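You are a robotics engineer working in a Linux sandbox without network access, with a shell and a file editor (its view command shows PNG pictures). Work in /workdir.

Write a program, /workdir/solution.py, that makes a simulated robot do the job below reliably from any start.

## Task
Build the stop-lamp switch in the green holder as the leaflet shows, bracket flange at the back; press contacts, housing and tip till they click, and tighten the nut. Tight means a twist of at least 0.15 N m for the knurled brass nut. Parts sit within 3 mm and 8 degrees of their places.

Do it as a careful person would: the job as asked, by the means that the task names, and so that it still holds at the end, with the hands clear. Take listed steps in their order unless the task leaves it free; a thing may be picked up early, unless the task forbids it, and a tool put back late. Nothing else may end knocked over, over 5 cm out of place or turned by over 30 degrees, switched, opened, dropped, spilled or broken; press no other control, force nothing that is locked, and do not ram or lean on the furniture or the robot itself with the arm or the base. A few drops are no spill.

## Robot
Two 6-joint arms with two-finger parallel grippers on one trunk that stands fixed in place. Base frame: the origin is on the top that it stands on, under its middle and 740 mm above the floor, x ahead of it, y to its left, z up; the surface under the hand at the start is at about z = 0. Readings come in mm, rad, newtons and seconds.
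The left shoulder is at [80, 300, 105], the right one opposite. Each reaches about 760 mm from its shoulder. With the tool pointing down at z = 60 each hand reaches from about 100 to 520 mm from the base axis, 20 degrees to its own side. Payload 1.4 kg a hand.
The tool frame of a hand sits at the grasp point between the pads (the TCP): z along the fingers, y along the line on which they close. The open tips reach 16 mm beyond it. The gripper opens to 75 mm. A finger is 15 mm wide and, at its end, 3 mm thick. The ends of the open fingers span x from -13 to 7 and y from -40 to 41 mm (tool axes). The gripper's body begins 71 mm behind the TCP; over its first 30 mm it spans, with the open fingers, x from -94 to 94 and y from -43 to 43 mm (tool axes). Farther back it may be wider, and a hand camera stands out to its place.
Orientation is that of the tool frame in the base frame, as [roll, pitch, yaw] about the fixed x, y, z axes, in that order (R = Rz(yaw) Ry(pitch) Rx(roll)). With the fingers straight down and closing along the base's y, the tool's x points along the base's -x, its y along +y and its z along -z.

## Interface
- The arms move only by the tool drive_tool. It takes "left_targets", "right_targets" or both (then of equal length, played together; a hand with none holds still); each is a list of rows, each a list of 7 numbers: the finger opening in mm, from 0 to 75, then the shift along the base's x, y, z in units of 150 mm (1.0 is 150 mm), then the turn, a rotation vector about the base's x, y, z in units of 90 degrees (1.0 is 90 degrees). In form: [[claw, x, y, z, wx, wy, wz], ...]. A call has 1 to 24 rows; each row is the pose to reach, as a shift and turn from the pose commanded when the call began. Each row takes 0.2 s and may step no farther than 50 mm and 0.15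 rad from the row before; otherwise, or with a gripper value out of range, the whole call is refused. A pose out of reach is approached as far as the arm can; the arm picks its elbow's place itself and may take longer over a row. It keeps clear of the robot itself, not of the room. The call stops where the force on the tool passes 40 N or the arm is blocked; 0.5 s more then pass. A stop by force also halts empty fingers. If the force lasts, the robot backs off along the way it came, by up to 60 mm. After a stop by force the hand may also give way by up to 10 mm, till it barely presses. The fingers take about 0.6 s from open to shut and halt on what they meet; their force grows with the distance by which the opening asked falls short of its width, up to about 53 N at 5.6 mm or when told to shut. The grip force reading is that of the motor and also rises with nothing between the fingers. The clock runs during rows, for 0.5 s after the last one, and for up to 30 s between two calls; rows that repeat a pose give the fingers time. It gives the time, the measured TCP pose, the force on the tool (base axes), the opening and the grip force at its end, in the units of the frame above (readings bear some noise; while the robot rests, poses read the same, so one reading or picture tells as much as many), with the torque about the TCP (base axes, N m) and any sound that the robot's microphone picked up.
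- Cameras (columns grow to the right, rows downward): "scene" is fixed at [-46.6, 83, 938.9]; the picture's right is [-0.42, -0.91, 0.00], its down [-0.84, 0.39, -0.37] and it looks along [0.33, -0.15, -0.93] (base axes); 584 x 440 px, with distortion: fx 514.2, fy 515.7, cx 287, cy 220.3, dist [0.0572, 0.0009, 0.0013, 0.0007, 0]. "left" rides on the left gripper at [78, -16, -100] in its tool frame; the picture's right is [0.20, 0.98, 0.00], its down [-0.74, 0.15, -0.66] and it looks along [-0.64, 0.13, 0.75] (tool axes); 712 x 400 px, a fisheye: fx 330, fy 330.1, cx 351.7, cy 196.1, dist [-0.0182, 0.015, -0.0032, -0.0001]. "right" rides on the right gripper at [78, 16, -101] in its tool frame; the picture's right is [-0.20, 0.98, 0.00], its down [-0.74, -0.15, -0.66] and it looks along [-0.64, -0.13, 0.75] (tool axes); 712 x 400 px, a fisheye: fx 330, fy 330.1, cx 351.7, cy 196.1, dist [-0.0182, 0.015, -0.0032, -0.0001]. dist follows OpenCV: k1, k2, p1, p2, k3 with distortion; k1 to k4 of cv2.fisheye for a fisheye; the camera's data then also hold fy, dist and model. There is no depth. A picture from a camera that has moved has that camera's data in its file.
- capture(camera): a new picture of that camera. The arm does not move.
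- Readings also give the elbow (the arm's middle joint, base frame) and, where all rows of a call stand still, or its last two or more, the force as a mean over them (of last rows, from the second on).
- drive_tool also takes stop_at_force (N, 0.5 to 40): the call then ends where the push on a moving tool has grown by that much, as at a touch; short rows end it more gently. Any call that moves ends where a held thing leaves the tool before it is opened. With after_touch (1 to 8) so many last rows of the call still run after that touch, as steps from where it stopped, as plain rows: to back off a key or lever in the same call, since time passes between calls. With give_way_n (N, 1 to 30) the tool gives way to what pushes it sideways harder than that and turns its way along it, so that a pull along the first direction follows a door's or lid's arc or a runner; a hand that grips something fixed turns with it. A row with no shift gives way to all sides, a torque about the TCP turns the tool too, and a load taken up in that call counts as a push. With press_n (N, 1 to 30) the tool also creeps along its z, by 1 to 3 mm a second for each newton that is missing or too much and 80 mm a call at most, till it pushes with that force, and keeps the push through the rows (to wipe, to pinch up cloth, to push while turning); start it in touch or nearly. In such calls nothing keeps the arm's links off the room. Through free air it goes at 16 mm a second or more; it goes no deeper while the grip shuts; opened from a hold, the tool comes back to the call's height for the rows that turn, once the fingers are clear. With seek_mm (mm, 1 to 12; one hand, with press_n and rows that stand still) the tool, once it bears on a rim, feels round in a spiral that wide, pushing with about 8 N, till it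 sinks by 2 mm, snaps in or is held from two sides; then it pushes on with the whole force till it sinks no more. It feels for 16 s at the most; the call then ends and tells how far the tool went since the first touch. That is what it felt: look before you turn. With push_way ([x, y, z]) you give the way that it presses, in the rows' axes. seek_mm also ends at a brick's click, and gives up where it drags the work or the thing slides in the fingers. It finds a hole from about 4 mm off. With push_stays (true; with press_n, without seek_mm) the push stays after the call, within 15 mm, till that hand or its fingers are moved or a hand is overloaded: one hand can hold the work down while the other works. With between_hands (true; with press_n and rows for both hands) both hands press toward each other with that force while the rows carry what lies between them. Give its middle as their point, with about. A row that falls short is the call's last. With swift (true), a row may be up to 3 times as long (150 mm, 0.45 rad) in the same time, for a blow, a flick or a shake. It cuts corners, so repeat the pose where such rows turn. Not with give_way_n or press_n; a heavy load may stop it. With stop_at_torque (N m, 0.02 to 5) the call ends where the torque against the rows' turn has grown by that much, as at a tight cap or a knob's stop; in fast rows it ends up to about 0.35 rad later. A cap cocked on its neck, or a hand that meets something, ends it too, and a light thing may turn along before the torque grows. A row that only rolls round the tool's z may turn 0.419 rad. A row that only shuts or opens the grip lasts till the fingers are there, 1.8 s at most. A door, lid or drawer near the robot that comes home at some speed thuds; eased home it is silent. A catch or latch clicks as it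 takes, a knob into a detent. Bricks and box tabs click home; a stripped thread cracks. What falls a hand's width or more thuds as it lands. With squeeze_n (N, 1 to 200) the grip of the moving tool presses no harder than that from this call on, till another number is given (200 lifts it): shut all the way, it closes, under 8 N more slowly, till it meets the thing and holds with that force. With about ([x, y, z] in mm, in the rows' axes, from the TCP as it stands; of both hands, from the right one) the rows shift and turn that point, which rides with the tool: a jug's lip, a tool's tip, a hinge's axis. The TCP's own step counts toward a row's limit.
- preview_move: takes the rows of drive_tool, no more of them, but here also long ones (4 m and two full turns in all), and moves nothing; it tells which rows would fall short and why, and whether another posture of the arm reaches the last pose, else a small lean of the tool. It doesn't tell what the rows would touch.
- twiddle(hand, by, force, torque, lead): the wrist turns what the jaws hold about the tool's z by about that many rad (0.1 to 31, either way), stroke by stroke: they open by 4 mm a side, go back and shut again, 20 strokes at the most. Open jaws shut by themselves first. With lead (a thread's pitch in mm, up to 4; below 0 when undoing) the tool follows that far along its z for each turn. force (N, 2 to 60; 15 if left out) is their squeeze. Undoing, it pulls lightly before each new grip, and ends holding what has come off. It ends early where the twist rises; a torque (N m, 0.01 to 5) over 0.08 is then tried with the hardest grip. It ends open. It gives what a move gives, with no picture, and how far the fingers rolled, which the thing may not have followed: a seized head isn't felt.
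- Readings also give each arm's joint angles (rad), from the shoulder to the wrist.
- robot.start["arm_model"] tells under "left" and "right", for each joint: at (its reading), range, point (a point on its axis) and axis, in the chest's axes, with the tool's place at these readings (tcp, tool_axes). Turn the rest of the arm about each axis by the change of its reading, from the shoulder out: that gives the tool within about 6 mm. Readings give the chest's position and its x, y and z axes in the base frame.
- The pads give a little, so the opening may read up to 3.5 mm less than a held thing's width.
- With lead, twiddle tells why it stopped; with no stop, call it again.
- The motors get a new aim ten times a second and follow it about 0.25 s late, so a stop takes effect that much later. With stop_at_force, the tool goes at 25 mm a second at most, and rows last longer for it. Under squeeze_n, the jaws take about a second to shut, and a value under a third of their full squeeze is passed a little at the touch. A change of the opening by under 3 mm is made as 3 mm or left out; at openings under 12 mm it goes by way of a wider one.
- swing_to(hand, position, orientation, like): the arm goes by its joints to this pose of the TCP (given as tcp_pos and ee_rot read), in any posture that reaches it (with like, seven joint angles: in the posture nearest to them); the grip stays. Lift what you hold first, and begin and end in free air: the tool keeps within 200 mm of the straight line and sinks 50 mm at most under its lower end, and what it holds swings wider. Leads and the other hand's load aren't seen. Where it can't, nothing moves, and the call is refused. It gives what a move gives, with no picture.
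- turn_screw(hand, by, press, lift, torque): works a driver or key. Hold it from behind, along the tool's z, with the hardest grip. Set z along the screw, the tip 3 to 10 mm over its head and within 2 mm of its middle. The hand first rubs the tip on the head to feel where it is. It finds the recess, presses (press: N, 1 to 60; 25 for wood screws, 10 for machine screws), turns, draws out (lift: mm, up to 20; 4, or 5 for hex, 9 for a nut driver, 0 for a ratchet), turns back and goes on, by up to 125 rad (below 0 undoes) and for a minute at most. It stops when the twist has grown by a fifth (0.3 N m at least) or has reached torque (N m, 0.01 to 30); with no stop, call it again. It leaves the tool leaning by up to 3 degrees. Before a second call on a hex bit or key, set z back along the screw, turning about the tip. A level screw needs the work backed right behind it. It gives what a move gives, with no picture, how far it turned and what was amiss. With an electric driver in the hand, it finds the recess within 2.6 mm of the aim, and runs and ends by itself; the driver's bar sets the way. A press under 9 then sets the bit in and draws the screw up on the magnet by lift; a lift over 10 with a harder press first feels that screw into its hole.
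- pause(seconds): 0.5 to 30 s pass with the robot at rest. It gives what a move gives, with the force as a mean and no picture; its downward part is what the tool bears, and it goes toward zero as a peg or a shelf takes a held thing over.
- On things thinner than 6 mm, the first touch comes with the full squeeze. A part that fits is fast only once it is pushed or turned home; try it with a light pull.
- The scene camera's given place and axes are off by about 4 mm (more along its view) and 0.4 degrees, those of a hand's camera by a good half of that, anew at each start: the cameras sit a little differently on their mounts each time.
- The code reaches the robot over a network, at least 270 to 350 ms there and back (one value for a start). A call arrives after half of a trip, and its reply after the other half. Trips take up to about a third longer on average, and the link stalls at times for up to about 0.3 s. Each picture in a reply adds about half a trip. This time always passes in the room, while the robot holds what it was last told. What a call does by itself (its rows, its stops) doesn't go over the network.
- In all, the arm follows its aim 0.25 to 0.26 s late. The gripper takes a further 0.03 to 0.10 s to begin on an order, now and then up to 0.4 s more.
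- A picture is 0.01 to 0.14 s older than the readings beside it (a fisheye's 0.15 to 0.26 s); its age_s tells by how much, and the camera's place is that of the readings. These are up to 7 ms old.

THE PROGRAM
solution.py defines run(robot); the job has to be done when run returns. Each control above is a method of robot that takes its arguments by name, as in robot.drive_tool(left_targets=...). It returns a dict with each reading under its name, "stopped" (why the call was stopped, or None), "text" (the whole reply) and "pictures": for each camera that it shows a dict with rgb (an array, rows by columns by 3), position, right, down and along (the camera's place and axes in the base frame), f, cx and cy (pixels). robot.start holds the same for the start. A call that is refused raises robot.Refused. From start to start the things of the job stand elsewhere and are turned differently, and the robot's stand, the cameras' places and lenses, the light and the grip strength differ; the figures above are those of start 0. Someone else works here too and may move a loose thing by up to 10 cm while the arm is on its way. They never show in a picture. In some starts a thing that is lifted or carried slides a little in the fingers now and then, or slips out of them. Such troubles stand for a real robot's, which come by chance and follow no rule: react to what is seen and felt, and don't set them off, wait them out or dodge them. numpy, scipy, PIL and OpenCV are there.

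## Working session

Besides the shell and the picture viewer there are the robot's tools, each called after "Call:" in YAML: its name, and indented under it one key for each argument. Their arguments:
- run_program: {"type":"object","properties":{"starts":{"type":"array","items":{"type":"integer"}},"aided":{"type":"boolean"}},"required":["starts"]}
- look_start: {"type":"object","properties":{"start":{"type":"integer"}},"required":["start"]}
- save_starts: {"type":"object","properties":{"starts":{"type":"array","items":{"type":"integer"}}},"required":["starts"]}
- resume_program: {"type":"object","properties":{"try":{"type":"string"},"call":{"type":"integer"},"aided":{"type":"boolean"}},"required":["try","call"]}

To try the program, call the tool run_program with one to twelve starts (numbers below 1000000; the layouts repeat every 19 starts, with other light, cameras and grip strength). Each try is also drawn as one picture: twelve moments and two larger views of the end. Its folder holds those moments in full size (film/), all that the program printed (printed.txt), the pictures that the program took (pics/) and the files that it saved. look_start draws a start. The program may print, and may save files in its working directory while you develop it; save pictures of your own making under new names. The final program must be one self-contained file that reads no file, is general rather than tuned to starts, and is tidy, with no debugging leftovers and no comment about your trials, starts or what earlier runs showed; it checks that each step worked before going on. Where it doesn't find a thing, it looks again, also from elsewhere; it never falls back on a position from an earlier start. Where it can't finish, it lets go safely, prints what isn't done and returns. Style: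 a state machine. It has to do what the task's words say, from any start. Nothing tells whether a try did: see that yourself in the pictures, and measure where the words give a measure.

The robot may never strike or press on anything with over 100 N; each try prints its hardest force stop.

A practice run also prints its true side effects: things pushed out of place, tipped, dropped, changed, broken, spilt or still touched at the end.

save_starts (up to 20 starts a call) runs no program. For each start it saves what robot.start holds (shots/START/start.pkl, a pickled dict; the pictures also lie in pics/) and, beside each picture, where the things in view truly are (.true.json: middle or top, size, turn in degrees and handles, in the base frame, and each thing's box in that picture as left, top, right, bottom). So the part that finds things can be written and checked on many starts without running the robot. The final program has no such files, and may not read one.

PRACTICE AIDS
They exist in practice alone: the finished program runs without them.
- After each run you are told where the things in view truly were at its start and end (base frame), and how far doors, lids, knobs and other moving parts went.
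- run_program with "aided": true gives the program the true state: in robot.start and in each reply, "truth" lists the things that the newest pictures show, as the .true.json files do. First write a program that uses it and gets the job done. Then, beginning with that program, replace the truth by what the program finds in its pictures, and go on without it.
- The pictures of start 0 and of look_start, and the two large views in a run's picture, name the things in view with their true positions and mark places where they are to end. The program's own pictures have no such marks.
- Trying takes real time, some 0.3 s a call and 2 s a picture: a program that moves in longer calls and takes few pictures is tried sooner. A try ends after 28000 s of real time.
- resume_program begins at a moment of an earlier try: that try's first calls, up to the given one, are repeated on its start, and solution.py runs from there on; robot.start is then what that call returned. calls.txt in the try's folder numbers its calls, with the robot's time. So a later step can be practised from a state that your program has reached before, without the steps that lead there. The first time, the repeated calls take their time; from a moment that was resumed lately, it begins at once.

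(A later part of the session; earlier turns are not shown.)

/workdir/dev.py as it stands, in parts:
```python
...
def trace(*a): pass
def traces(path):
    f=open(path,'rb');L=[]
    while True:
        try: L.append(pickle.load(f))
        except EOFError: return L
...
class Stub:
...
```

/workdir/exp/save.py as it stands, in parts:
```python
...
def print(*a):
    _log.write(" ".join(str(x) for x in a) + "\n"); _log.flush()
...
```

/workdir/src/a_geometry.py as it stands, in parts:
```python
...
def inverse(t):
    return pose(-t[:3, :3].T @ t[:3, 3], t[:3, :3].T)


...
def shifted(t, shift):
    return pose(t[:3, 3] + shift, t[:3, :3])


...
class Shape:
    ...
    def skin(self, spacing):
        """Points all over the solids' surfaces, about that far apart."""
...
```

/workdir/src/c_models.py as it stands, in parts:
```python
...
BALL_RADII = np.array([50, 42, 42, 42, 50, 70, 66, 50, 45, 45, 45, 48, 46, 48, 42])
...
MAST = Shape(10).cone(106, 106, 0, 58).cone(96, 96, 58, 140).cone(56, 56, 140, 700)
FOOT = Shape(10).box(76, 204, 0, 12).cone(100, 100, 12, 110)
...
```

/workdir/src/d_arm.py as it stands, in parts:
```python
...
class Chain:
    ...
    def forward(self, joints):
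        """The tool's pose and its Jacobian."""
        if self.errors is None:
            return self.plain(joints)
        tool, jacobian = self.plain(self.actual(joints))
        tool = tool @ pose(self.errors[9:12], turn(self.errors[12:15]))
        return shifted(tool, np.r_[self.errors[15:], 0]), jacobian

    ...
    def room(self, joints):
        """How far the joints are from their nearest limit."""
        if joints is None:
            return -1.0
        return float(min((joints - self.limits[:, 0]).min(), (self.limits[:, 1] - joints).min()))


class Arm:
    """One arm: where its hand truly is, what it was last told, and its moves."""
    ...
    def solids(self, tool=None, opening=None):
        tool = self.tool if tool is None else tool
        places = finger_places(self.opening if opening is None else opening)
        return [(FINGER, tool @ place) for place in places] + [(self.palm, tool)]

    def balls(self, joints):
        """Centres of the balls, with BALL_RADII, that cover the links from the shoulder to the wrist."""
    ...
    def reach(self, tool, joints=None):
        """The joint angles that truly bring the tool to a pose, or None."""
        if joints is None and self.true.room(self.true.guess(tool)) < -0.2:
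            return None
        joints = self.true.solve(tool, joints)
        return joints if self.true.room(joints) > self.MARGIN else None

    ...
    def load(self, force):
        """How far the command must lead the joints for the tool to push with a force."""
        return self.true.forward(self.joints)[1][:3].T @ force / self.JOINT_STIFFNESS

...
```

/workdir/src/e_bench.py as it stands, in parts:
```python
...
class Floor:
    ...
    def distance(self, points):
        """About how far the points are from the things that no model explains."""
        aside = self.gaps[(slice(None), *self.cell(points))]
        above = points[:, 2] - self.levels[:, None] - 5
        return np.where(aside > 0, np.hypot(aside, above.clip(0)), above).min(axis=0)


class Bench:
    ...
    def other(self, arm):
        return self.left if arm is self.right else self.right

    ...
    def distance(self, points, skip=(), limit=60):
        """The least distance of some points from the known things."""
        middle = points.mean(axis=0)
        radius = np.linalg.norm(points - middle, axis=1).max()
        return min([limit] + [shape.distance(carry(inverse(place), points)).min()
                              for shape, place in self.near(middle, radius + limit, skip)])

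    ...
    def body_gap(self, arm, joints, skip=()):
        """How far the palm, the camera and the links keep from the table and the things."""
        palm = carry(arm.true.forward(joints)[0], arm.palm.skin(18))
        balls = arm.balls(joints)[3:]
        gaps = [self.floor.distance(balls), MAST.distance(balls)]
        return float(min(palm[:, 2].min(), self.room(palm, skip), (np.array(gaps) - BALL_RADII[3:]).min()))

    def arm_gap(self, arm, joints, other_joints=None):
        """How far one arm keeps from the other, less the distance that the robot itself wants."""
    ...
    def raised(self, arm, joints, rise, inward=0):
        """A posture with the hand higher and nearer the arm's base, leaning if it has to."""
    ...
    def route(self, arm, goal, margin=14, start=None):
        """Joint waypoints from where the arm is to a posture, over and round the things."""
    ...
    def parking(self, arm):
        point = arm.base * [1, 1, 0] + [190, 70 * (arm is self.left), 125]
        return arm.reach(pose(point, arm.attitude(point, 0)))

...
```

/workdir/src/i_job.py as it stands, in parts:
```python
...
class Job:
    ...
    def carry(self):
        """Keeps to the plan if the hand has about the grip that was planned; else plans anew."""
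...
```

```bash
cd /workdir && W=200 ./lg 024 28 | grep "locate" | head -14; W=220 ./lg 024 28 | grep  "way \|TROUBLE\|leant\|inspect" | sed -n '/^\[3[1-9]/,$p' | cut -c1-200 | awk 'NR<=52'
```

```text
[68] locate housing 2 [(np.float64(0.77), '<-160.0 -172.3 -0.0 t0 y129>'), (np.float64(0.71), '<-158.2 -169.9 -0.0 t0 y128>')]
[68] locate tip 1 [(np.float64(0.85), '<28.0 149.2 0.0 t0 y-0>')]
[68] locate base 14 [(np.float64(0.83), '<-73.9 248.9 0.0 t0 y125>'), (np.float64(0.49), '<-52.8 133.5 0.0 t0 y89>'), (np.float64(0.39), '<-0.7 298.4 0.0 t0 y96>')]
[68] locate right contact 4 [(np.float64(0.82), '<-54.7 139.1 5.9 t0 y0>'), (np.float64(0.82), '<-54.8 139.1 6.0 t0 y0>'), (np.float64(0.71), '<-55.3 175.6 6.0 t0 y0>')]
[68] locate left contact 2 [(np.float64(0.71), '<-55.3 175.6 6.0 t0 y0>'), (0.12, '<-72.5 96.9 5.9 t0 y0>')]
[68] locate slider 17 [(np.float64(0.89), '<-139.4 123.7 0.0 t0 y42>'), (np.float64(0.45), '<91.6 -141.1 -0.0 t0 y82>'), (np.float64(0.42), '<-24.7 -126.8 -0.0 t0 y49>')]
[68] locate bracket 5 [(np.float64(0.46), '<-21.6 -125.0 7.8 t34 y90>'), (np.float64(0.42), '<-9.8 -107.4 7.8 t34 y-148>'), (np.float64(0.4), '<-20.4 -122.3 7.8 t34 y88>')]
[68] locate nut 19 [(np.float64(0.79), '<94.5 -138.9 -0.0 t0 y-0>'), (np.float64(0.4), '<-14.3 -116.3 -0.0 t0 y-0>'), (np.float64(0.38), '<-14.8 -117.1 -0.0 t0 y-0>')]
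[68] locate plunger 39 [(np.float64(0.73), '<12.4 68.1 0.0 t0 y-0>'), (np.float64(0.31), '<189.5 -121.7 -0.0 t0 y-0>'), (np.float64(0.3), '<-4.5 -10.6 23.0 t0 y-0>')]
[68] locate spring 108 [(0.78, '<-338.4 -266.0 -0.2 t0 y-0>'), (np.float64(0.71), '<6.6 208.6 -0.2 t0 y-0>'), (np.float64(0.68), '<6.6 208.6 -0.2 t0 y-0>')]
[68] locate washer 5 [(np.float64(0.85), '<-54.8 -167.9 16.9 t0 y0>'), (0.15, '<-65.8 -148.6 4.9 t0 y0>'), (0.13, '<-67.3 -131.8 4.9 t0 y0>')]
[90] locate base 3 [(0.54, '<68.8 301.7 23.6 t144 y98>'), (0.49, '<-9.6 303.7 23.6 t144 y85>'), (0.48, '<-79.2 311.7 21.6 t137 y69>')]
[104] locate base 2 [(0.81, '<-73.6 249.3 0.0 t0 y123>'), (0.5, '<-80.9 295.4 12.3 t71 y-160>')]
[187] locate right contact 3 [(0.74, '<-55.2 138.0 6.0 t0 y0>'), (0.65, '<-54.7 138.1 5.9 t0 y0>'), (0.17, '<-46.2 84.1 5.9 t0 y0>')]
[310] inspect spring 0.57 <-55.1 75.0 18.6 t88 y78>
[316] inspect spring 0.08 <-4.8 -20.7 4.0 t90 y-111>
[318] inspect spring 0.0 False
[318] inspect spring 0.0 False
[322] inspect spring 0.33 <-20.7 -24.5 17.8 t90 y89>
[322] way inf 88135 649
[322] TROUBLE plan no grip fits
[334] inspect spring 0.43 <-31.2 -15.4 12.0 t90 y91>
[340] inspect spring 0.37 <-33.8 -108.8 8.9 t90 y146>
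[344] inspect spring 0.02 <-51.8 316.3 4.0 t90 y-141>
[350] inspect spring 0.35 <-67.1 78.4 25.3 t90 y178>
[352] inspect spring 0.0 False
[356] inspect spring -0.0 <-41.0 -161.5 4.0 t90 y-111>
[360] inspect spring 0.09 <-30.5 16.7 4.0 t90 y79>
[362] inspect spring 0.0 False
[368] inspect spring 0.54 <-76.7 74.4 8.9 t90 y178>
[380] inspect spring 0.11 <-8.6 -20.0 4.0 t90 y-111>
[380] way inf 88045 332
[380] TROUBLE plan no grip fits
[392] inspect spring 0.43 <-26.4 -18.6 12.0 t90 y-179>
[392] inspect spring 0.0 False
[398] inspect spring 0.22 <-29.1 4.6 4.0 t90 y178>
[402] inspect spring 0.38 <-27.1 -111.1 4.0 t90 y158>
[406] inspect spring 0.0 <-42.1 -164.4 4.0 t90 y-131>
[408] inspect spring 0.0 False
[412] inspect spring 0.41 <-31.0 -15.3 12.0 t90 y90>
[418] inspect spring 0.09 <-30.2 -6.0 4.0 t90 y89>
[427] inspect spring 0.52 <-77.0 74.8 8.9 t90 y90>
[431] inspect spring 0.45 <-72.6 163.0 -0.2 t0 y-0>
[431] way inf 88129 391
[431] TROUBLE plan no grip fits
[445] inspect spring 0.0 <-42.3 -164.4 4.0 t90 y-141>
[449] inspect spring 0.35 <-27.8 -110.7 4.0 t90 y158>
[453] inspect spring 0.15 <-54.3 83.9 4.0 t90 y89>
[459] inspect spring 0.13 <-4.0 -31.9 12.0 t90 y168>
[463] inspect spring 0.37 <-55.6 73.9 20.9 t89 y79>
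[469] inspect spring 0.63 <7.5 204.6 -0.2 t0 y-0>
[469] way 4.7 5161 186 {right <7.5 204.6 -0.2 t0 y75> c0.8 lean22 cl75 w8 o17 d0.0 tip[ 0.  -2.5  6.1]} {right <0.5 -0.4 29.1 t0 y-180> c3.9 lean23 cl-180 w8 o13 d4.5 tip[ 0.  -2.5  6.1]}
[504] way 0.0 534 2 {right <-139.4 123.7 0.0 t0 y-138> c0.0 lean0 cl-138 w15 o24 d0.0 tip[ 0.  -0.8  6.5]} {right <0.2 -0.3 38.4 t0 y90> c0.0 lean0 cl90 w15 o20 d0.0 tip[ 0.  -0.8  6.5]}
[519] way 0.0 2 2 {right <0.2 -0.1 38.4 t0 y180> c0.0 lean1 cl-180 w15 o20 d0.0 tip[ 0.  -2.7  2.9]}
[551] way 0.0 3537 2 {right <12.4 68.1 0.0 t0 y150> c0.0 lean0 cl150 w6 o14 d0.0 tip[ 0.  -0.8 26.5]} {right <0.7 0.5 47.6 t0 y15> c0.0 lean0 cl15 w6 o10 d0.0 tip[ 0.  -0.8 26.5]}
[588] way 0.4 240 2 {right <-160.0 -172.3 -0.0 t0 y129> c0.4 lean0 cl129 w28 o37 d0.0 tip[ 0.  -0.8 20.5]} {right <0.5 -0.4 24.8 t0 y180> c0.0 lean0 cl180 w28 o33 d0.0 tip[ 0.  -0.8 20.5]}
[602] TROUBLE take the fingers can't get down beside it
[612] inspect housing 0.76 <-159.6 -171.2 -0.0 t0 y128>
[612] way 1.4 237 14 {right <-159.6 -171.2 -0.0 t0 y-52> c1.4 lean0 cl38 w34 o43 d0.0 tip[ 0.8  0.  20.5]} {right <0.5 -0.4 24.8 t0 y-0> c0.0 lean0 cl90 w34 o39 d0.0 tip[ 0.8  0.  20.5]}
[627] TROUBLE take the fingers can't get down beside it
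[639] inspect housing 0.75 <-159.7 -171.2 -0.0 t0 y128>
[639] way 2.9 237 34 {right <-159.7 -171.2 -0.0 t0 y128> c2.9 lean0 cl128 w28 o37 d0.0 tip[ 0.  -0.8 20.5]} {right <0.5 -0.4 24.8 t0 y180> c0.0 lean0 cl180 w28 o33 d0.0 tip[ 0.  -0.8 20.5]}
[653] TROUBLE take the fingers can't get down beside it
[663] inspect housing 0.76 <-159.5 -171.0 -0.0 t0 y128>
[663] way 3.9 237 40 {right <-159.5 -171.0 -0.0 t0 y-52> c3.8 lean0 cl38 w34 o43 d0.0 tip[ 0.8  0.  20.5]} {right <0.5 -0.4 24.8 t0 y-0> c0.0 lean0 cl90 w34 o39 d0.0 tip[ 0.8  0.  20.5]}
[678] TROUBLE take the fingers can't get down beside it
```

```bash
cd /workdir && sed -n 1,150p src/b_vision.py
```

```text
# ---------------------------------------------------------------------------- pictures

def band(values, low, high, soft):
    return (np.minimum(values - low, high - values) / soft + 0.5).clip(0, 1)


def tint_maps(rgb):
    """For each colour of the bench, how surely each pixel has it."""
    logs = np.log(rgb + 4)
    red, blue = logs[..., 0] - logs[..., 1], logs[..., 2] - logs[..., 1]
    table = band(red, -0.9, -0.36, 0.08) * band(blue, 0.06, 0.34, 0.06) * band(logs[..., 1], 3.5, 9, 0.3)
    level = np.median(logs[..., 1][table > 0.5]) if (table > 0.5).any() else 4.9
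    bright = logs.max(axis=2) - level
    plain = band(red, -0.33, 0.25, 0.1) * band(blue, -0.28, 0.28, 0.1)
    maps = {"table": table,
            "green": band(red, -2, -0.2, 0.1) * band(blue, -2, -0.08, 0.1),
            "blue": band(blue, 0.42, 9, 0.1) * band(bright, -1.5, 9, 0.3),
            "yellow": band(red, -0.14, 0.55, 0.1) * band(blue, -9, -0.2, 0.1) * band(bright, -1.7, 9, 0.3),
            "red": band(red, 0.55, 9, 0.15),
            "white": plain * band(bright, -0.45, 9, 0.3),
            "grey": plain * band(bright, -1.1, 9, 0.3),
            "dark": np.maximum(band(red, -0.7, 0.3, 0.1) * band(blue, -0.25, 0.4, 0.1), bright < -1.6)
            * band(bright, -9, -0.75, 0.5)}
    return {name: np.uint8(255 * image) for name, image in maps.items()}


@functools.lru_cache(maxsize=4)
def smoothed(view):
    return cv2.GaussianBlur(view.rgb.astype(np.float32), (0, 0), 0.6)


class View:
    """One picture with its lens, its camera's pose and the things that may hide others."""

    def __init__(self, picture):
        self.rgb = np.ascontiguousarray(picture["rgb"])
        self.focal = np.array([picture["f"], picture.get("fy", picture["f"])])
        self.middle = np.array([picture["cx"], picture["cy"]])
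        self.dist = np.asarray(picture.get("dist", np.zeros(5)), float)
        self.fisheye = picture.get("model") == "fisheye"
        axes = np.array([picture[key] for key in ("right", "down", "along")], float).T
        self.pose = pose(picture["position"], Rotation.from_matrix(axes).as_matrix())
        dark = (smoothed(self).max(axis=2) < 14).astype(np.uint8)
        rows, columns = np.indices(dark.shape)
        outer = np.hypot(columns - self.middle[0], rows - self.middle[1]) > 0.95 * self.focal[0]
        self.blind = cv2.dilate(dark * outer, np.ones((9, 9), np.uint8))
        self.hand, self.other_hands = [], []
        self.arm, self.joints, self.registered = None, None, False
        self.tints = tint_maps(smoothed(self))

    def tint(self, name):
        return self.tints[name] / np.float32(255)

    @property
    def eye(self):
        return self.pose[:3, 3]

    def project(self, points):
        local = (np.asarray(points, float) - self.eye) @ self.pose[:3, :3]
        x, y, z = local[..., 0], local[..., 1], local[..., 2]
        k = self.dist
        if self.fisheye:
            radius = np.hypot(x, y) + 1e-9
            angle = np.arctan2(radius, z).clip(None, 1.6)
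            s = angle * angle
            gain = angle * (1 + s * (k[0] + s * (k[1] + s * (k[2] + s * k[3])))) / radius
            a, b = gain * x, gain * y
        else:
            x, y = x / np.maximum(z, 1), y / np.maximum(z, 1)
            s = x * x + y * y
            gain = 1 + s * (k[0] + s * (k[1] + s * k[4]))
            a = x * gain + 2 * k[2] * x * y + k[3] * (s + 2 * x * x)
            b = y * gain + k[2] * (s + 2 * y * y) + 2 * k[3] * x * y
        return np.stack([a, b], axis=-1) * self.focal + self.middle

    def ray(self, pixel):
        lens = np.array([[self.focal[0], 0, self.middle[0]], [0, self.focal[1], self.middle[1]],
                         [0, 0, 1]])
        pixels = np.asarray(pixel, float).reshape(-1, 1, 2)
        undo = cv2.fisheye.undistortPoints if self.fisheye else cv2.undistortPoints
        flat = undo(pixels, lens, self.dist).reshape(-1, 2)
        rays = unit(np.c_[flat, np.ones(len(flat))]) @ self.pose[:3, :3].T
        return rays.reshape(np.shape(pixel)[:-1] + (3,))

    def at_height(self, pixel, height):
        ray = self.ray(pixel)
        return self.eye + ray * ((height - self.eye[2]) / ray[..., 2:])

    def at_depth(self, pixel, point):
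        return self.eye + self.ray(pixel) * norm(point - self.eye)

    def shows(self, pixels, margin=4):
        rows, columns = self.blind.shape
        inside = ((pixels > margin) & (pixels < [columns - 1 - margin, rows - 1 - margin])).all(-1)
        cells = np.where(inside[..., None], pixels, 0).round().astype(int)
        return inside & (self.blind[cells[..., 1], cells[..., 0]] == 0)

    def hidden(self, points, others, grow=0.8):
        """Which points the hands or the other things cover."""
        result = np.zeros(len(points), bool)
        for shape, place in self.hands() + list(others):
            back = inverse(place)
            result |= shape.hides(carry(back, points), carry(back, self.eye), grow)
        return result

    def mask(self, things, corner=(0, 0), size=None, tint=None):
        """The pixels that things cover, or only their solids of one colour."""
        image = np.zeros(self.blind.shape if size is None else (size, size), np.uint8)
        for shape, place in things:
            for corners, own in zip(shape.corners, shape.tints):
                world = carry(place, corners)
                world = world[(world - self.eye) @ self.pose[:3, 2] > 0.15 * np.linalg.norm(world - self.eye, axis=1)]
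                if len(world) > 2 and tint in (None, own):
                    hull = cv2.convexHull(np.int32((self.project(world) - corner) * 8))
                    cv2.fillConvexPoly(image, hull, 1, shift=3)
        return image

    def hands(self):
        return [(shape, self.pose @ place) for shape, place in self.hand] + self.other_hands

    def scale_at(self, point):
        """Pixels per mm."""
        return self.focal[0] / norm(point - self.eye)

    def seen_edges(self, shape, place, others=()):
        """Edge points and tangents of a shape, in its own frame, that this picture shows."""
        eye = carry(inverse(place), self.eye)
        points, tangents = shape.edges(eye)
        keep = ~shape.hides(points, eye) & self.shows(self.project(carry(place, points)))
        points, tangents = points[keep], tangents[keep]
        keep = ~self.hidden(carry(place, points), others)
        return points[keep], tangents[keep]

    def outline(self, place, points, tangents):
        """Pixels of edge points, the edges' normals there and how little they are shortened."""
        world = carry(place, points)
        pixels = self.project(world)
        along = (self.project(world + 0.1 * tangents @ place[:3, :3].T) - pixels) * 10
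        full = self.focal[0] / np.linalg.norm(world - self.eye, axis=1)
        length = np.linalg.norm(along, axis=1) / full
        along = unit(along)
        return pixels, np.c_[-along[:, 1], along[:, 0]], length.clip(0, 1)

    def find_edges(self, pixels, normals, reach):
        """For each pixel, the offset along its normal to the likeliest edge, and its contrast."""
        steps = np.arange(-np.ceil(reach) - 1.5, np.ceil(reach) + 1.6, 0.5)
        line = pixels[:, None] + steps[:, None] * normals[:, None]
        side = np.c_[normals[:, 1], -normals[:, 0]][:, None]
```

```bash
cd /workdir && cat sheet.py; S=runs/024_start28/snap; ls $S | grep "spring_find.jpg" | tr '\n' ' '; python3 sheet.py a 5 0.45 - $S/0310*.jpg $S/0368*.jpg $S/0427*.jpg $S/0431*.jpg $S/0469*.jpg $S/0334*.jpg $S/0392*.jpg $(for s in 27 29 30; do ls runs/024_start$s/snap/*spring_take.jpg | head -1; done)
```

```text
import sys,cv2,numpy as np,glob,os
# sheet.py out cols scale x0,y0,x1,y1 files...
out,cols,sc,box=sys.argv[1],int(sys.argv[2]),float(sys.argv[3]),sys.argv[4]
ims=[]
for f in sys.argv[5:]:
    im=cv2.imread(f)
    if box!='-':
        x0,y0,x1,y1=map(int,box.split(','));im=im[y0:y1,x0:x1]
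    im=cv2.resize(im,None,fx=sc,fy=sc,interpolation=cv2.INTER_CUBIC)
    cv2.putText(im,os.path.basename(f)[:-4],(3,16),0,0.55,(0,0,255),2);ims.append(im)
h=max(i.shape[0] for i in ims);w=max(i.shape[1] for i in ims)
ims=[cv2.copyMakeBorder(i,0,h-i.shape[0],0,w-i.shape[1],0) for i in ims]
while len(ims)%cols: ims.append(ims[0]*0)
cv2.imwrite('v/'+out+'.png',np.vstack([np.hstack(ims[k:k+cols]) for k in range(0,len(ims),cols)]))
0288_spring_find.jpg 0296_spring_find.jpg 0300_spring_find.jpg 0306_spring_find.jpg 0310_spring_find.jpg 0316_spring_find.jpg 0322_spring_find.jpg 0334_spring_find.jpg 0340_spring_find.jpg 0344_spring_find.jpg 0350_spring_find.jpg 0356_spring_find.jpg 0360_spring_find.jpg 0368_spring_find.jpg 0380_spring_find.jpg 0392_spring_find.jpg 0398_spring_find.jpg 0402_spring_find.jpg 0406_spring_find.jpg 0412_spring_find.jpg 0418_spring_find.jpg 0427_spring_find.jpg 0431_spring_find.jpg 0445_spring_find.jpg 0449_spring_find.jpg 0453_spring_find.jpg 0459_spring_find.jpg 0463_spring_find.jpg 0469_spring_find.jpg 
```

View /workdir/v/a.png

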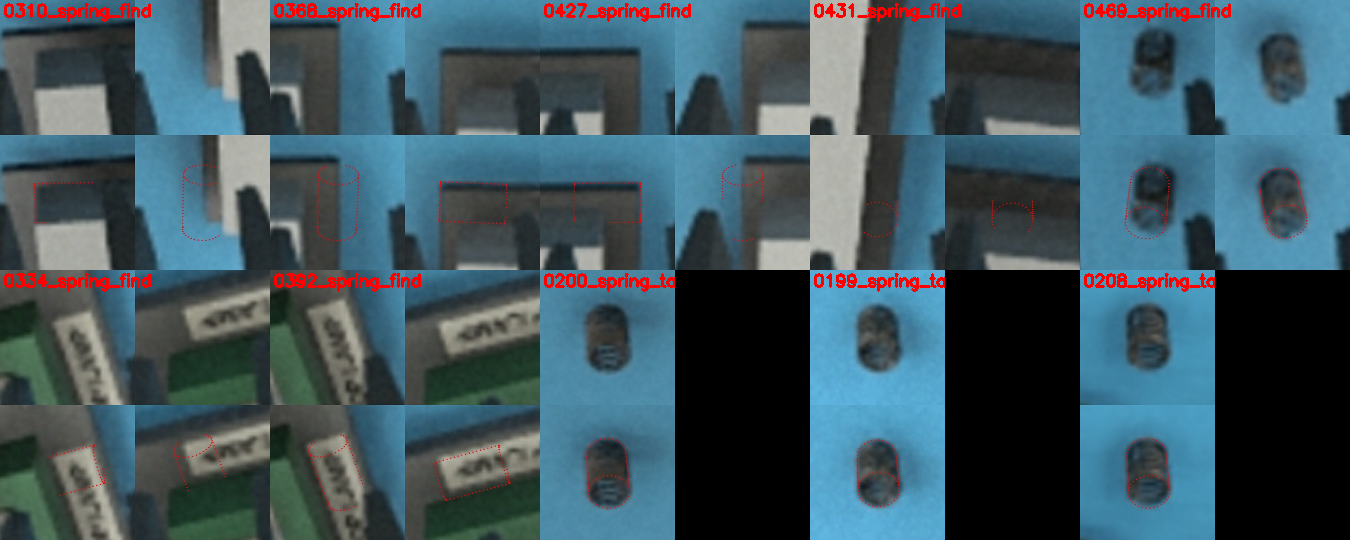

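```bash
cd /workdir && W=150 ./lg 024 28 | grep "inspect bracket\|leant" | head -12; S=runs/024_start28/snap; python3 sheet.py a 2 1 - $(ls $S/*bracket_find.jpg | head -2); python3 - <<'EOF'
import json,glob
for n in (9,14):
    for f in glob.glob(f'/workdir/shots/{n}/pics/*scene.true.json'):
        for t in json.load(open(f))['things']:
            if 'bracket' in t['name'] or 'slider' in t['name'] or 'washer' in t['name']: print(n,t)
EOF
```

```text
[829] inspect bracket 0.38 <-23.6 -99.4 2.0 t180 y-48>
[835] inspect bracket 0.45 <-16.2 -98.4 4.3 t174 y-137>
[847] inspect bracket 0.31 <-14.3 -120.2 2.0 t180 y57>
[855] inspect bracket 0.5 <-20.0 -101.4 7.9 t174 y-134>
[871] inspect bracket 0.58 <-28.1 -110.8 24.3 t75 y-138>
[887] inspect bracket 0.44 <-24.5 -99.2 2.0 t180 y-44>
[893] inspect bracket 0.54 <-26.8 -109.6 22.3 t84 y-169>
[899] inspect bracket 0.36 <-14.4 -119.2 20.5 t99 y-136>
[909] inspect bracket 0.32 <-14.4 -120.7 2.0 t180 y55>
[929] inspect bracket 0.39 <-27.4 -116.4 22.9 t90 y123>
[935] inspect bracket 0.55 <-26.8 -109.6 22.1 t84 y-168>
[941] inspect bracket 0.46 <-28.4 -117.6 23.4 t82 y134>
9 {'name': 'yellow slider', 'centre': [177.0, 44.0, 8.0], 'size': [15.0, 15.0, 16.0], 'yaw': -138.0, 'tilt': 0, 'foot_top_z': [0.0, 16.0], 'box': [254, 278, 262, 287]}
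9 {'name': 'pedal bracket', 'centre': [285.0, -192.0, 17.0], 'size': [26.0, 32.0, 22.0], 'yaw': -47.0, 'tilt': 17, 'foot_top_z': [0.0, 34.0], 'box': [289, 159, 305, 177]}
9 {'name': 'steel washer', 'centre': [263.0, -247.0, 18.0], 'size': [23.0, 24.0, 2.0], 'yaw': -90.0, 'tilt': 0, 'foot_top_z': [17.0, 19.0], 'box': [317, 152, 328, 162]}
14 {'name': 'yellow slider', 'centre': [368.0, -140.0, 8.0], 'size': [15.0, 15.0, 16.0], 'yaw': -44.0, 'tilt': 0, 'foot_top_z': [0.0, 16.0], 'box': [258, 191, 267, 203]}
14 {'name': 'pedal bracket', 'centre': [266.0, -135.0, 4.0], 'size': [26.0, 32.0, 22.0], 'yaw': 51.0, 'tilt': 26, 'foot_top_z': [-13.0, 21.0], 'box': [293, 222, 311, 245]}
14 {'name': 'steel washer', 'centre': [270.0, -228.0, 6.0], 'size': [23.0, 24.0, 2.0], 'yaw': -96.0, 'tilt': 0, 'foot_top_z': [5.0, 7.0], 'box': [328, 193, 341, 204]}
```

View /workdir/v/a.png

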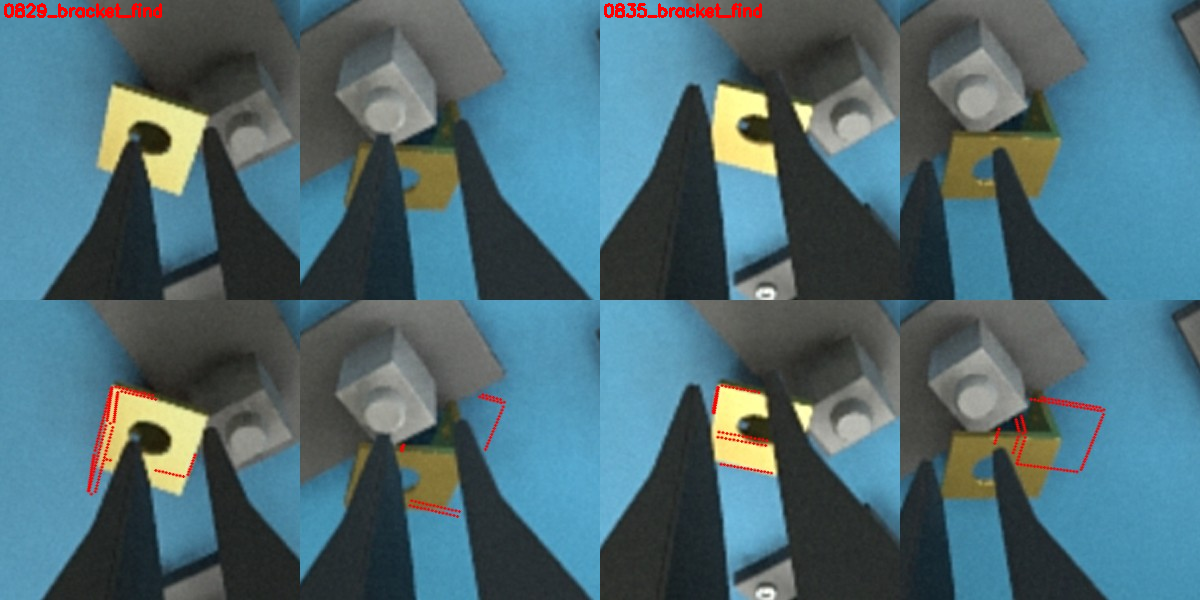

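```bash
cd /workdir
grep -h "leant" runs/024_start*/log.txt | cut -c1-200; cat > t4.py <<'EOF'
from dev import *
job=load('runs/024_start28/ck/0588_housing_plan.pkl',Stub())['job']; b=job.bench; arm=b.right
import re
def gaps(q,chain=True):
    tool=arm.true.forward(q)[0]; balls=arm.balls(q)
    palm=carry(tool,arm.palm.skin(10)); fing=np.vstack([carry(p,s.skin(7)) for s,p in arm.solids(tool,40)[:2]])
    return (cdist(palm,balls[:6])-BALL_RADII[:6]).min(0).round(), round((cdist(balls[11:],balls[:6])-BALL_RADII[:6]-BALL_RADII[11:,None]).min()), round(FOOT.distance(carry(inverse(b.things['right foot'][1]),palm)).min()), round(MAST.distance(palm).min())
last=None
for t in traces('runs/024_start28/trace.pkl'):
    r=t['reply']; k=[v for kk,v in r.items() if 'out of reach' in kk]; lean=[kk for kk in r if 'leant' in kk]
    if t['side']=='right' and (k or lean or 725<t['call']<750):
        q=t['read']
        if last is not None and np.abs(q-last).max()<0.06 and not lean: continue
        last=q; print(t['call'],(k[0][-75:-20] if k else 'ok'),lean,q.round(2),np.round(r['right_tcp_pos']),*gaps(q))
EOF
python3 t4.py | cut -c1-220 | head -40
```

```text
[484] EXTRA drive_tool {'the right upper arm leant on something, up to 18 N': ''}
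[486] EXTRA drive_tool {'the right upper arm leant on something, up to 18 N': ''}
286 (row 6: the arm would meet the robot's body; short by 4 [] [-0.35 -0.62  2.38  1.24  1.56 -0.5 ] [ 161. -358.   90.] [  6.  -4.   3.  34.  72. 103.] 70 32 277
589 row 15: the arm would meet the robot's body; short by 4 [] [ 0.55 -0.44  2.32  1.22  1.55  0.03] [ 164. -230.   85.] [ 17. -15.  -0.  33.  73. 104.] 86 58 190
605  joint 4 at its end (1 is at the shoulder); short by 13 [] [ 0.64  0.21  1.2   1.51  1.54 -0.08] [ 312. -110.  215.] [198. 163. 126.  99.  72.  49.] 134 173 221
611 (row 5: the arm would meet the robot's body; short by 8 [] [ 0.33 -0.49  2.29  1.33  1.56 -0.22] [ 165. -271.  100.] [ 31.  -3. -14.  14.  51.  81.] 85 48 221
630 : joint 6 at its end (1 is at the shoulder); short by 7 [] [ 0.79 -0.44  1.76  1.46  1.88 -2.04] [ 282. -201.  264.] [147. 132. 122. 125. 130. 136.] 134 160 184
638 (row 5: the arm would meet the robot's body; short by 6 [] [ 0.34 -0.51  2.3   1.31  1.56 -0.22] [ 166. -270.  100.] [ 30.  -6. -14.  16.  54.  84.] 84 47 221
656  joint 4 at its end (1 is at the shoulder); short by 17 [] [0.6  0.12 1.44 1.52 1.77 0.09] [ 298. -174.  190.] [165. 131.  96.  76.  61.  51.] 134 153 209
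662 (row 5: the arm would meet the robot's body; short by 6 [] [ 0.34 -0.51  2.3   1.32  1.57 -0.22] [ 165. -274.  100.] [ 28.  -5. -15.  14.  52.  83.] 83 46 223
681 : joint 6 at its end (1 is at the shoulder); short by 7 [] [ 0.65 -0.5   1.8   1.42  1.74 -2.04] [ 281. -215.  258.] [139. 127. 122. 128. 135. 143.] 134 155 198
689 (row 5: the arm would meet the robot's body; short by 7 [] [ 0.34 -0.52  2.3   1.31  1.56 -0.22] [ 166. -271.  100.] [ 29.  -6. -14.  15.  53.  84.] 83 47 221
707  joint 4 at its end (1 is at the shoulder); short by 10 [] [0.6  0.15 1.4  1.52 1.79 0.11] [ 307. -171.  192.] [170. 136. 101.  80.  64.  52.] 134 152 211
713 (row 5: the arm would meet the robot's body; short by 6 [] [ 0.34 -0.51  2.29  1.33  1.57 -0.22] [ 165. -274.  100.] [ 29.  -4. -15.  14.  51.  82.] 84 47 222
726 ok [] [ 0.1  -0.62  2.19  1.17  1.67 -0.32] [ 228. -313.  146.] [ 32.  13.  21.  46.  80. 109.] 121 73 266
728 ok [] [ 0.1  -0.64  2.18  1.14  1.59 -0.34] [ 236. -301.  150.] [ 30.  16.  26.  53.  88. 116.] 126 73 265
731 ok [] [ 0.43 -0.66  2.05  1.17  2.   -0.8 ] [ 263. -315.  222.] [105. 107. 101.  98. 106. 117.] 134 115 241
732 4: joint 6 at its end (1 is at the shoulder); short by  [] [ 0.71 -0.52  1.86  1.38  1.82 -2.04] [ 281. -213.  252.] [130. 122. 119. 127. 138. 149.] 134 145 193
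735 ok [] [0.68 0.26 1.6  1.21 1.58 0.58] [294. -80. 105.] [185. 168. 152. 143. 140. 139.] 134 175 156
736 ok [] [0.68 0.29 1.59 1.2  1.56 0.71] [296. -70.  98.] [201. 188. 172. 163. 158. 154.] 134 169 159
738 ok [] [ 0.33 -0.46  2.22  1.33  1.56 -0.74] [ 196. -282.  112.] [ 33.  36.  41.  58.  82. 105.] 99 59 220
740 (row 5: the arm would meet the robot's body; short by 6 [] [ 0.33 -0.52  2.3   1.32  1.55 -0.23] [ 166. -271.  100.] [ 30.  -5. -14.  15.  53.  83.] 84 47 222
742 ok [] [ 0.6   0.07  2.19  1.37  1.58 -0.09] [ 159. -240.   67.] [51. 16. -1. 21. 51. 78.] 104 70 193
746 ok [] [ 0.6   0.15  2.28  1.21  1.6  -0.1 ] [ 158. -244.   30.] [ 22.  -5.   7.  38.  77. 107.] 99 41 195
```

```bash
cd /workdir && W=200 ./lg 024 28 | grep "^\[4[78]" | head -20; cat > t4.py <<'EOF'
from dev import *
job=load('runs/024_start28/ck/0469_spring_take.pkl',Stub())['job']; b=job.bench; arm=b.right
for t in traces('runs/024_start28/trace.pkl'):
    r=t['reply']
    if 478<t['call']<490:
        a=b.right if t['side']=='right' else b.left
        a.read=t['read']; a.bias=np.zeros(6); o=b.other(a)
        print(t['call'],t['side'],t['state'],len(t['batch']),t['read'].round(2),np.round(r[t['side']+'_tcp_pos']),np.round(r[t['side']+'_elbow']),[k for k in r if 'leant' in k])
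        qs=t['batch']; print('    arm gap',[round(b.arm_gap(a,q)) for q in qs[::2]],'mast',[round(float((MAST.distance(a.balls(q))-BALL_RADII).min())) for q in qs[::3]])
EOF
python3 t4.py | cut -c1-220 | head -40
```

```text
[471] register right 1 0.8 814 (0.4 -1.3 2.2 | 0.4 -0.1 -0.2)
[471] sight 0.65 True (-0.0 -0.6 0.0 | 0.0 -0.0 -0.0)
[472] take 14.8 (0.1 -0.4 0.3 | 0.2 -0.1 0.3)
[473] sight 0.57 True (0.6 -1.6 0.1 | 0.0 0.0 0.0)
[475] take 1.0 (-1.2 -0.3 0.6 | -0.4 0.3 0.1)
[476] sight 0.67 True (0.3 -0.1 0.1 | -0.0 0.0 0.0)
[480] take 0.0 (-0.4 0.3 0.6 | -0.2 0.2 0.2)
[481] shut 7.8 8.2 41.7
[483] weigh 1 0.87 0.18 38 (0.8 -0.1 0.4 | 0.2 -0.1 -0.1) 7.8
[483] carry {right <0.5 -0.4 29.1 t0 y-180> c3.9 lean23 cl-180 w8 o13 d4.5 tip[ 0.  -2.5  6.1]}
[487] host base 0.9 353 (-0.0 -0.0 -0.0 | -0.2 0.1 -0.1)
[487] weigh 2 0.83 0.62 75 (1.4 0.2 -2.2 | -0.5 0.5 0.3) 7.8
[488] moves 48:-0.4,0.0,-1.1
[488] == insert spring t=1051 cpu=228 mem=325
479 right take 2 [1.08 0.92 0.87 1.2  1.94 1.3 ] [317. 136.  28.] [168. -98. 266.] []
    arm gap [88] mast [94]
480 right take 2 [1.08 0.91 0.89 1.19 1.94 1.3 ] [318. 136.  26.] [168. -99. 268.] []
    arm gap [88] mast [94]
481 right take 3 [1.08 0.91 0.89 1.18 1.94 1.29] [317. 137.  28.] [168. -99. 268.] []
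    arm gap [88, 88] mast [94]
482 right take 8 [1.08 0.91 0.79 1.29 1.94 1.29] [317. 133.  52.] [168. -99. 268.] []
    arm gap [88, 88, 88, 89] mast [94, 94, 94]
484 right align 17 [ 0.66  0.11  1.86  0.88  1.25 -0.89] [319. -75.  88.] [  98. -270.  368.] []
    arm gap [105, 139, 173, 208, 241, 272, 302, 319, 328] mast [100, 117, 130, 150, 166, 176]
485 left align 14 [ 0.7   0.    1.94  0.52  1.67 -0.33] [377.  73. 124.] [ 76. 286. 369.] []
    arm gap [328, 294, 242, 187, 130, 60, 18] mast [183, 186, 186, 182, 174]
488 right align 5 [ 0.67  0.12  1.91  0.81  1.25 -0.9 ] [317. -71.  72.] [ 100. -268.  367.] []
    arm gap [11, 14, 15] mast [175, 175]
489 right insert 3 [ 0.66  0.12  1.93  0.79  1.24 -0.9 ] [318. -72.  68.] [ 101. -268.  367.] []
    arm gap [18, 18] mast [175]
```

```bash
cd /workdir && grep "leant" runs/024_start*/log.txt | cut -c1-100; s=$(grep -l leant runs/024_start*/log.txt | head -1 | cut -d/ -f2); grep "^\[4[78]" runs/$s/log.txt | cut -c1-200 | head -14; ls runs/$s/ck | grep "^04[78]"
```

```text
runs/024_start30/log.txt:[484] EXTRA drive_tool {'the right upper arm leant on something, up to 18 N
runs/024_start30/log.txt:[486] EXTRA drive_tool {'the right upper arm leant on something, up to 18 N
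[472] moves 32:0.3,-0.0,0.2 31:-0.9,-1.3,-1.4 30:-0.9,-0.3,-0.8 29:0.0,0.3,-0.2 28:0.2,0.6,0.0 27:0.8,0.4,0.7 26:-0.1,0.3,0.3 25:0.4,0.6,1.1 24:0.2,0.8,1.1(4N) 22:0.1,0.3,2.3(9N)
[472] sunk to (0.1 0.3 -0.2 | -0.0 0.2 0.1)
[473] press 4 [ 1.8  2.2 12.2] (-0.0 0.2 -0.8 | 0.1 0.1 0.0)
[474] press 8 [-1.7 -0.4 14.4] (0.3 -0.0 -1.1 | 0.2 0.0 -0.0)
[475] press 12 [-1.4 -1.4 15.6] (-0.5 0.9 -1.4 | 0.0 0.1 -0.0)
[476] EXTRA drive_tool {'heard': 'snap'}
[476] press 16 [-0.6  0.  18.2] (-0.8 0.7 -2.7 | 0.1 0.1 -0.1)
[481] check housing 0.73 0.91 557 (0.2 -0.6 0.7 | 0.7 -0.3 0.3) <0.3 -0.2 25.4 t1 y-0>
[481] == find bracket t=776 cpu=81 mem=283
[481] way 5.7 831 47 {right <-206.0 -57.2 7.8 t34 y11> c5.3 lean34 cl101 w26 o35 d0.0 tip[19.8  0.   0.1]} {right <0.1 -0.6 60.3 t0 y2> c0.4 lean0 cl92 w26 o31 d1.5 tip[19.8  0.   0.1]}
[484] EXTRA drive_tool {'the right upper arm leant on something, up to 18 N': ''}
[485] register right 1 0.96 298 (-2.8 -0.7 -1.3 | -0.6 -0.1 -0.0)
[485] sight 0.93 True (-0.4 0.4 0.5 | 0.2 0.0 0.1)
[486] EXTRA drive_tool {'the right upper arm leant on something, up to 18 N': ''}
0472_housing_press.pkl
0479_housing_check.pkl
0481_bracket_find.pkl
0481_bracket_plan.pkl
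0481_bracket_take.pkl
```

```bash
cd /workdir && cat > t4.py <<'EOF'
from dev import *
job=load('runs/024_start30/ck/0481_bracket_take.pkl',Stub())['job']; b=job.bench; arm=b.right
print(b.things['right foot'][1][:3,3], arm.base, arm.true.errors[15:], arm.true.points[1])
for t in traces('runs/024_start30/trace.pkl'):
    r=t['reply']
    if 481<t['call']<494:
        a=b.right if t['side']=='right' else b.left
        q=t['read']; tool=a.true.forward(q)[0]; balls=a.balls(q); palm=carry(tool,arm.palm.skin(10))
        D=cdist(palm,balls[:6])-BALL_RADII[:6]; i=np.unravel_index(D.argmin(),D.shape)
        print(t['call'],t['side'],len(t['batch']),q.round(2),np.round(r[t['side']+'_tcp_pos']),np.round(r[t['side']+'_elbow']),r['right_contact_force'],[k[-8:] for k in r if 'leant' in k],D.min(0).round(),arm.palm.skin(10)[i[0]].round(), (cdist(balls[11:],balls[:6])-BALL_RADII[:6]-BALL_RADII[11:,None]).min().round(), (b.floor.distance(balls)-BALL_RADII).round()[:8])
        if t['call'] in (482,484,486): print('    ',[int((cdist(carry(a.true.forward(q)[0],arm.palm.skin(10)),a.balls(q)[:6])-BALL_RADII[:6]).min()) for q in t['batch']], [int((b.floor.distance(a.balls(q))-BALL_RADII)[:8].min()) for q in t['batch']])
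EOF
python3 t4.py | cut -c1-260 | head -40
```

```text
[  60. -300.    0.] [  60.  -300.    64.1] [32.77 -7.29] [  80.  -299.9  105. ]
482 left 22 [-0.06 -0.26  2.05  1.19  1.58 -0.27] [258. 325. 120.] [ 13. 297. 360.] [0.9, 1.5, -0.3] [] [ 77.  61.  60.  70.  92. 112.] [  97.   -2. -100.] 134.0 [ 95. 142. 186. 233. 274. 304. 344. 334.]
     [157, 138, 119, 101, 98, 96, 94, 92, 90, 89, 87, 87, 86, 86, 86, 86, 83, 78, 72, 67, 61, 56] [111, 111, 111, 111, 111, 108, 108, 107, 103, 103, 103, 99, 99, 99, 99, 95, 95, 95, 95, 95, 95, 95]
483 left 8 [-0.47 -0.21  2.01  1.26  1.53 -0.05] [234. 383. 124.] [ 28. 284. 363.] [1.3, 1.8, -0.2] [] [72. 47. 40. 50. 71. 92.] [ 97.  -2. -86.] 134.0 [ 96. 142. 184. 229. 269. 298. 342. 335.]
484 right 15 [ 1.64 -0.49  2.38  1.11  2.13  1.42] [ 101. -124.   81.] [  67. -403.  339.] [-0.8, 2.8, 1.1] [' to 18 N'] [ 29.  62.  94. 129. 155. 176.] [ 16. -54. -60.] 79.0 [88. 98. 76. 57. 26.  4. 61. 95.]
     [97, 89, 83, 80, 77, 73, 72, 72, 75, 74, 68, 54, 42, 33, 33] [94, 94, 94, 96, 93, 93, 91, 79, 64, 48, 36, 22, 13, 4, 4]
486 right 10 [ 1.62 -0.46  2.51  0.92  2.16  1.42] [ 106. -117.   47.] [  65. -397.  341.] [-1.7, -0.6, 2.0] [' to 18 N'] [ 33.  71. 103. 135. 168. 193.] [ 16. -54. -71.] 62.0 [88. 98. 76. 57. 29.  8. 66. 96.]
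     [33, 32, 32, 32, 32, 33, 33, 34, 35, 35] [6, 7, 7, 7, 4, 5, 7, 8, 8, 8]
488 right 3 [ 1.63 -0.44  2.53  0.9   2.15  1.44] [ 104. -117.   40.] [  66. -393.  343.] [1.2, -0.4, 2.0] [] [ 34.  73. 102. 136. 170. 195.] [  16.  -50. -101.] 59.0 [ 88.  98.  79.  60.  32.  13.  71. 103.]
490 right 2 [ 1.63 -0.44  2.54  0.89  2.16  1.44] [ 104. -116.   39.] [  66. -393.  344.] [0.1, -0.3, 0.7] [] [ 34.  73. 102. 136. 170. 195.] [  16.  -50. -101.] 59.0 [ 88.  98.  79.  60.  32.  13.  71. 102.]
491 right 3 [ 1.63 -0.44  2.54  0.89  2.16  1.44] [ 105. -116.   38.] [  65. -392.  344.] [0.2, -1.7, 3.4] [] [ 34.  74. 103. 137. 170. 195.] [  16.  -50. -101.] 59.0 [ 88.  98.  79.  60.  32.  14.  71. 102.]
492 right 8 [ 1.63 -0.48  2.45  1.01  2.16  1.44] [ 105. -116.   66.] [  66. -402.  339.] [0.0, 0.2, -1.6] [] [ 33.  68. 105. 133. 162. 185.] [ 16. -54. -71.] 71.0 [88. 98. 76. 57. 29.  4. 62. 95.]
```

```bash
cd /workdir && cat > t4.py <<'EOF'
from dev import *
job=load(sorted(glob.glob('runs/024_start31/ck/0864_tip_put_down.pkl'))[0],Stub())['job']; b=job.bench; L,R=b.left,b.right
def parts(arm,q):
    tool=arm.true.forward(q)[0]; pts=np.vstack([carry(p,s.skin(7)) for s,p in arm.solids(tool,max(arm.opening,arm.grip))[:2]])
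    return [round(float(x)) for x in (pts[:,2].min()-b.ceiling,b.room(pts),b.body_gap(arm,q),b.arm_gap(arm,q))]
print('left',L.tool[:3,3],parts(L,L.joints),'right',R.tool[:3,3],parts(R,R.joints))
P=b.parking(L); print('park',L.true.forward(P)[0][:3,3],parts(L,P))
for s in np.linspace(0,1,12): print(parts(L,L.joints+s*(P-L.joints)),end=' ')
print(b.route(L,P,8) is not None)
h=job.hold; over=R.reach(shifted(h.tool,30*Z)); g=b.raised(R,over,40); print(parts(R,g), b.route(R,g,4) is not None)
L.read=P; L.bias*=0; print(parts(R,g), b.route(R,g,14) is not None, b.route(R,g,4) is not None)
for s in np.linspace(0,1,12): print(parts(R,R.joints+s*(g-R.joints)),end=' ')
print(b.things.keys())
EOF
python3 t4.py; sed -n '/^class Shape/,$p' src/a_geometry.py | sed -n '/def distance/,/def /p' | head -20
```

```text
left [301.8  -87.23  70.91] [7, 31, 60, 10] right [ 321.62 -184.29  116.77] [56, 13, 60, 15]
park [250. 370. 125.] [64, 60, 60, 392]
[7, 31, 60, 10] [6, 42, 60, -12] [6, 55, 60, 0] [7, 38, 55, 43] [9, 16, 60, 95] [13, 19, 60, 150] [18, 31, 60, 205] [25, 44, 60, 258] [33, 60, 60, 307] [42, 60, 60, 350] [53, 60, 60, 386] [64, 60, 60, 392] False
[25, 60, 28, -72] True
[25, 60, 28, 214] True True
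[56, 13, 60, 392] [53, 12, 60, 369] [50, 22, 60, 348] [48, 30, 60, 328] [45, 38, 60, 309] [42, 44, 60, 290] [39, 50, 60, 272] [37, 58, 60, 254] [34, 58, 60, 239] [31, 59, 60, 227] [28, 60, 47, 218] [25, 60, 28, 214] dict_keys(['mast', 'right foot', 'left foot', 'holder', 'rack', 'stand', 'base', 'right contact', 'left contact', 'spring', 'slider', 'plunger', 'housing', 'bracket', 'washer', 'nut'])
    def distance(self, points):
        """A lower bound of each point's distance from the shape, negative inside it."""
        columns = np.vstack([np.transpose(points), np.ones(len(points))])
        return np.min([(planes @ columns).max(axis=0) for planes in self.solids], axis=0)
```

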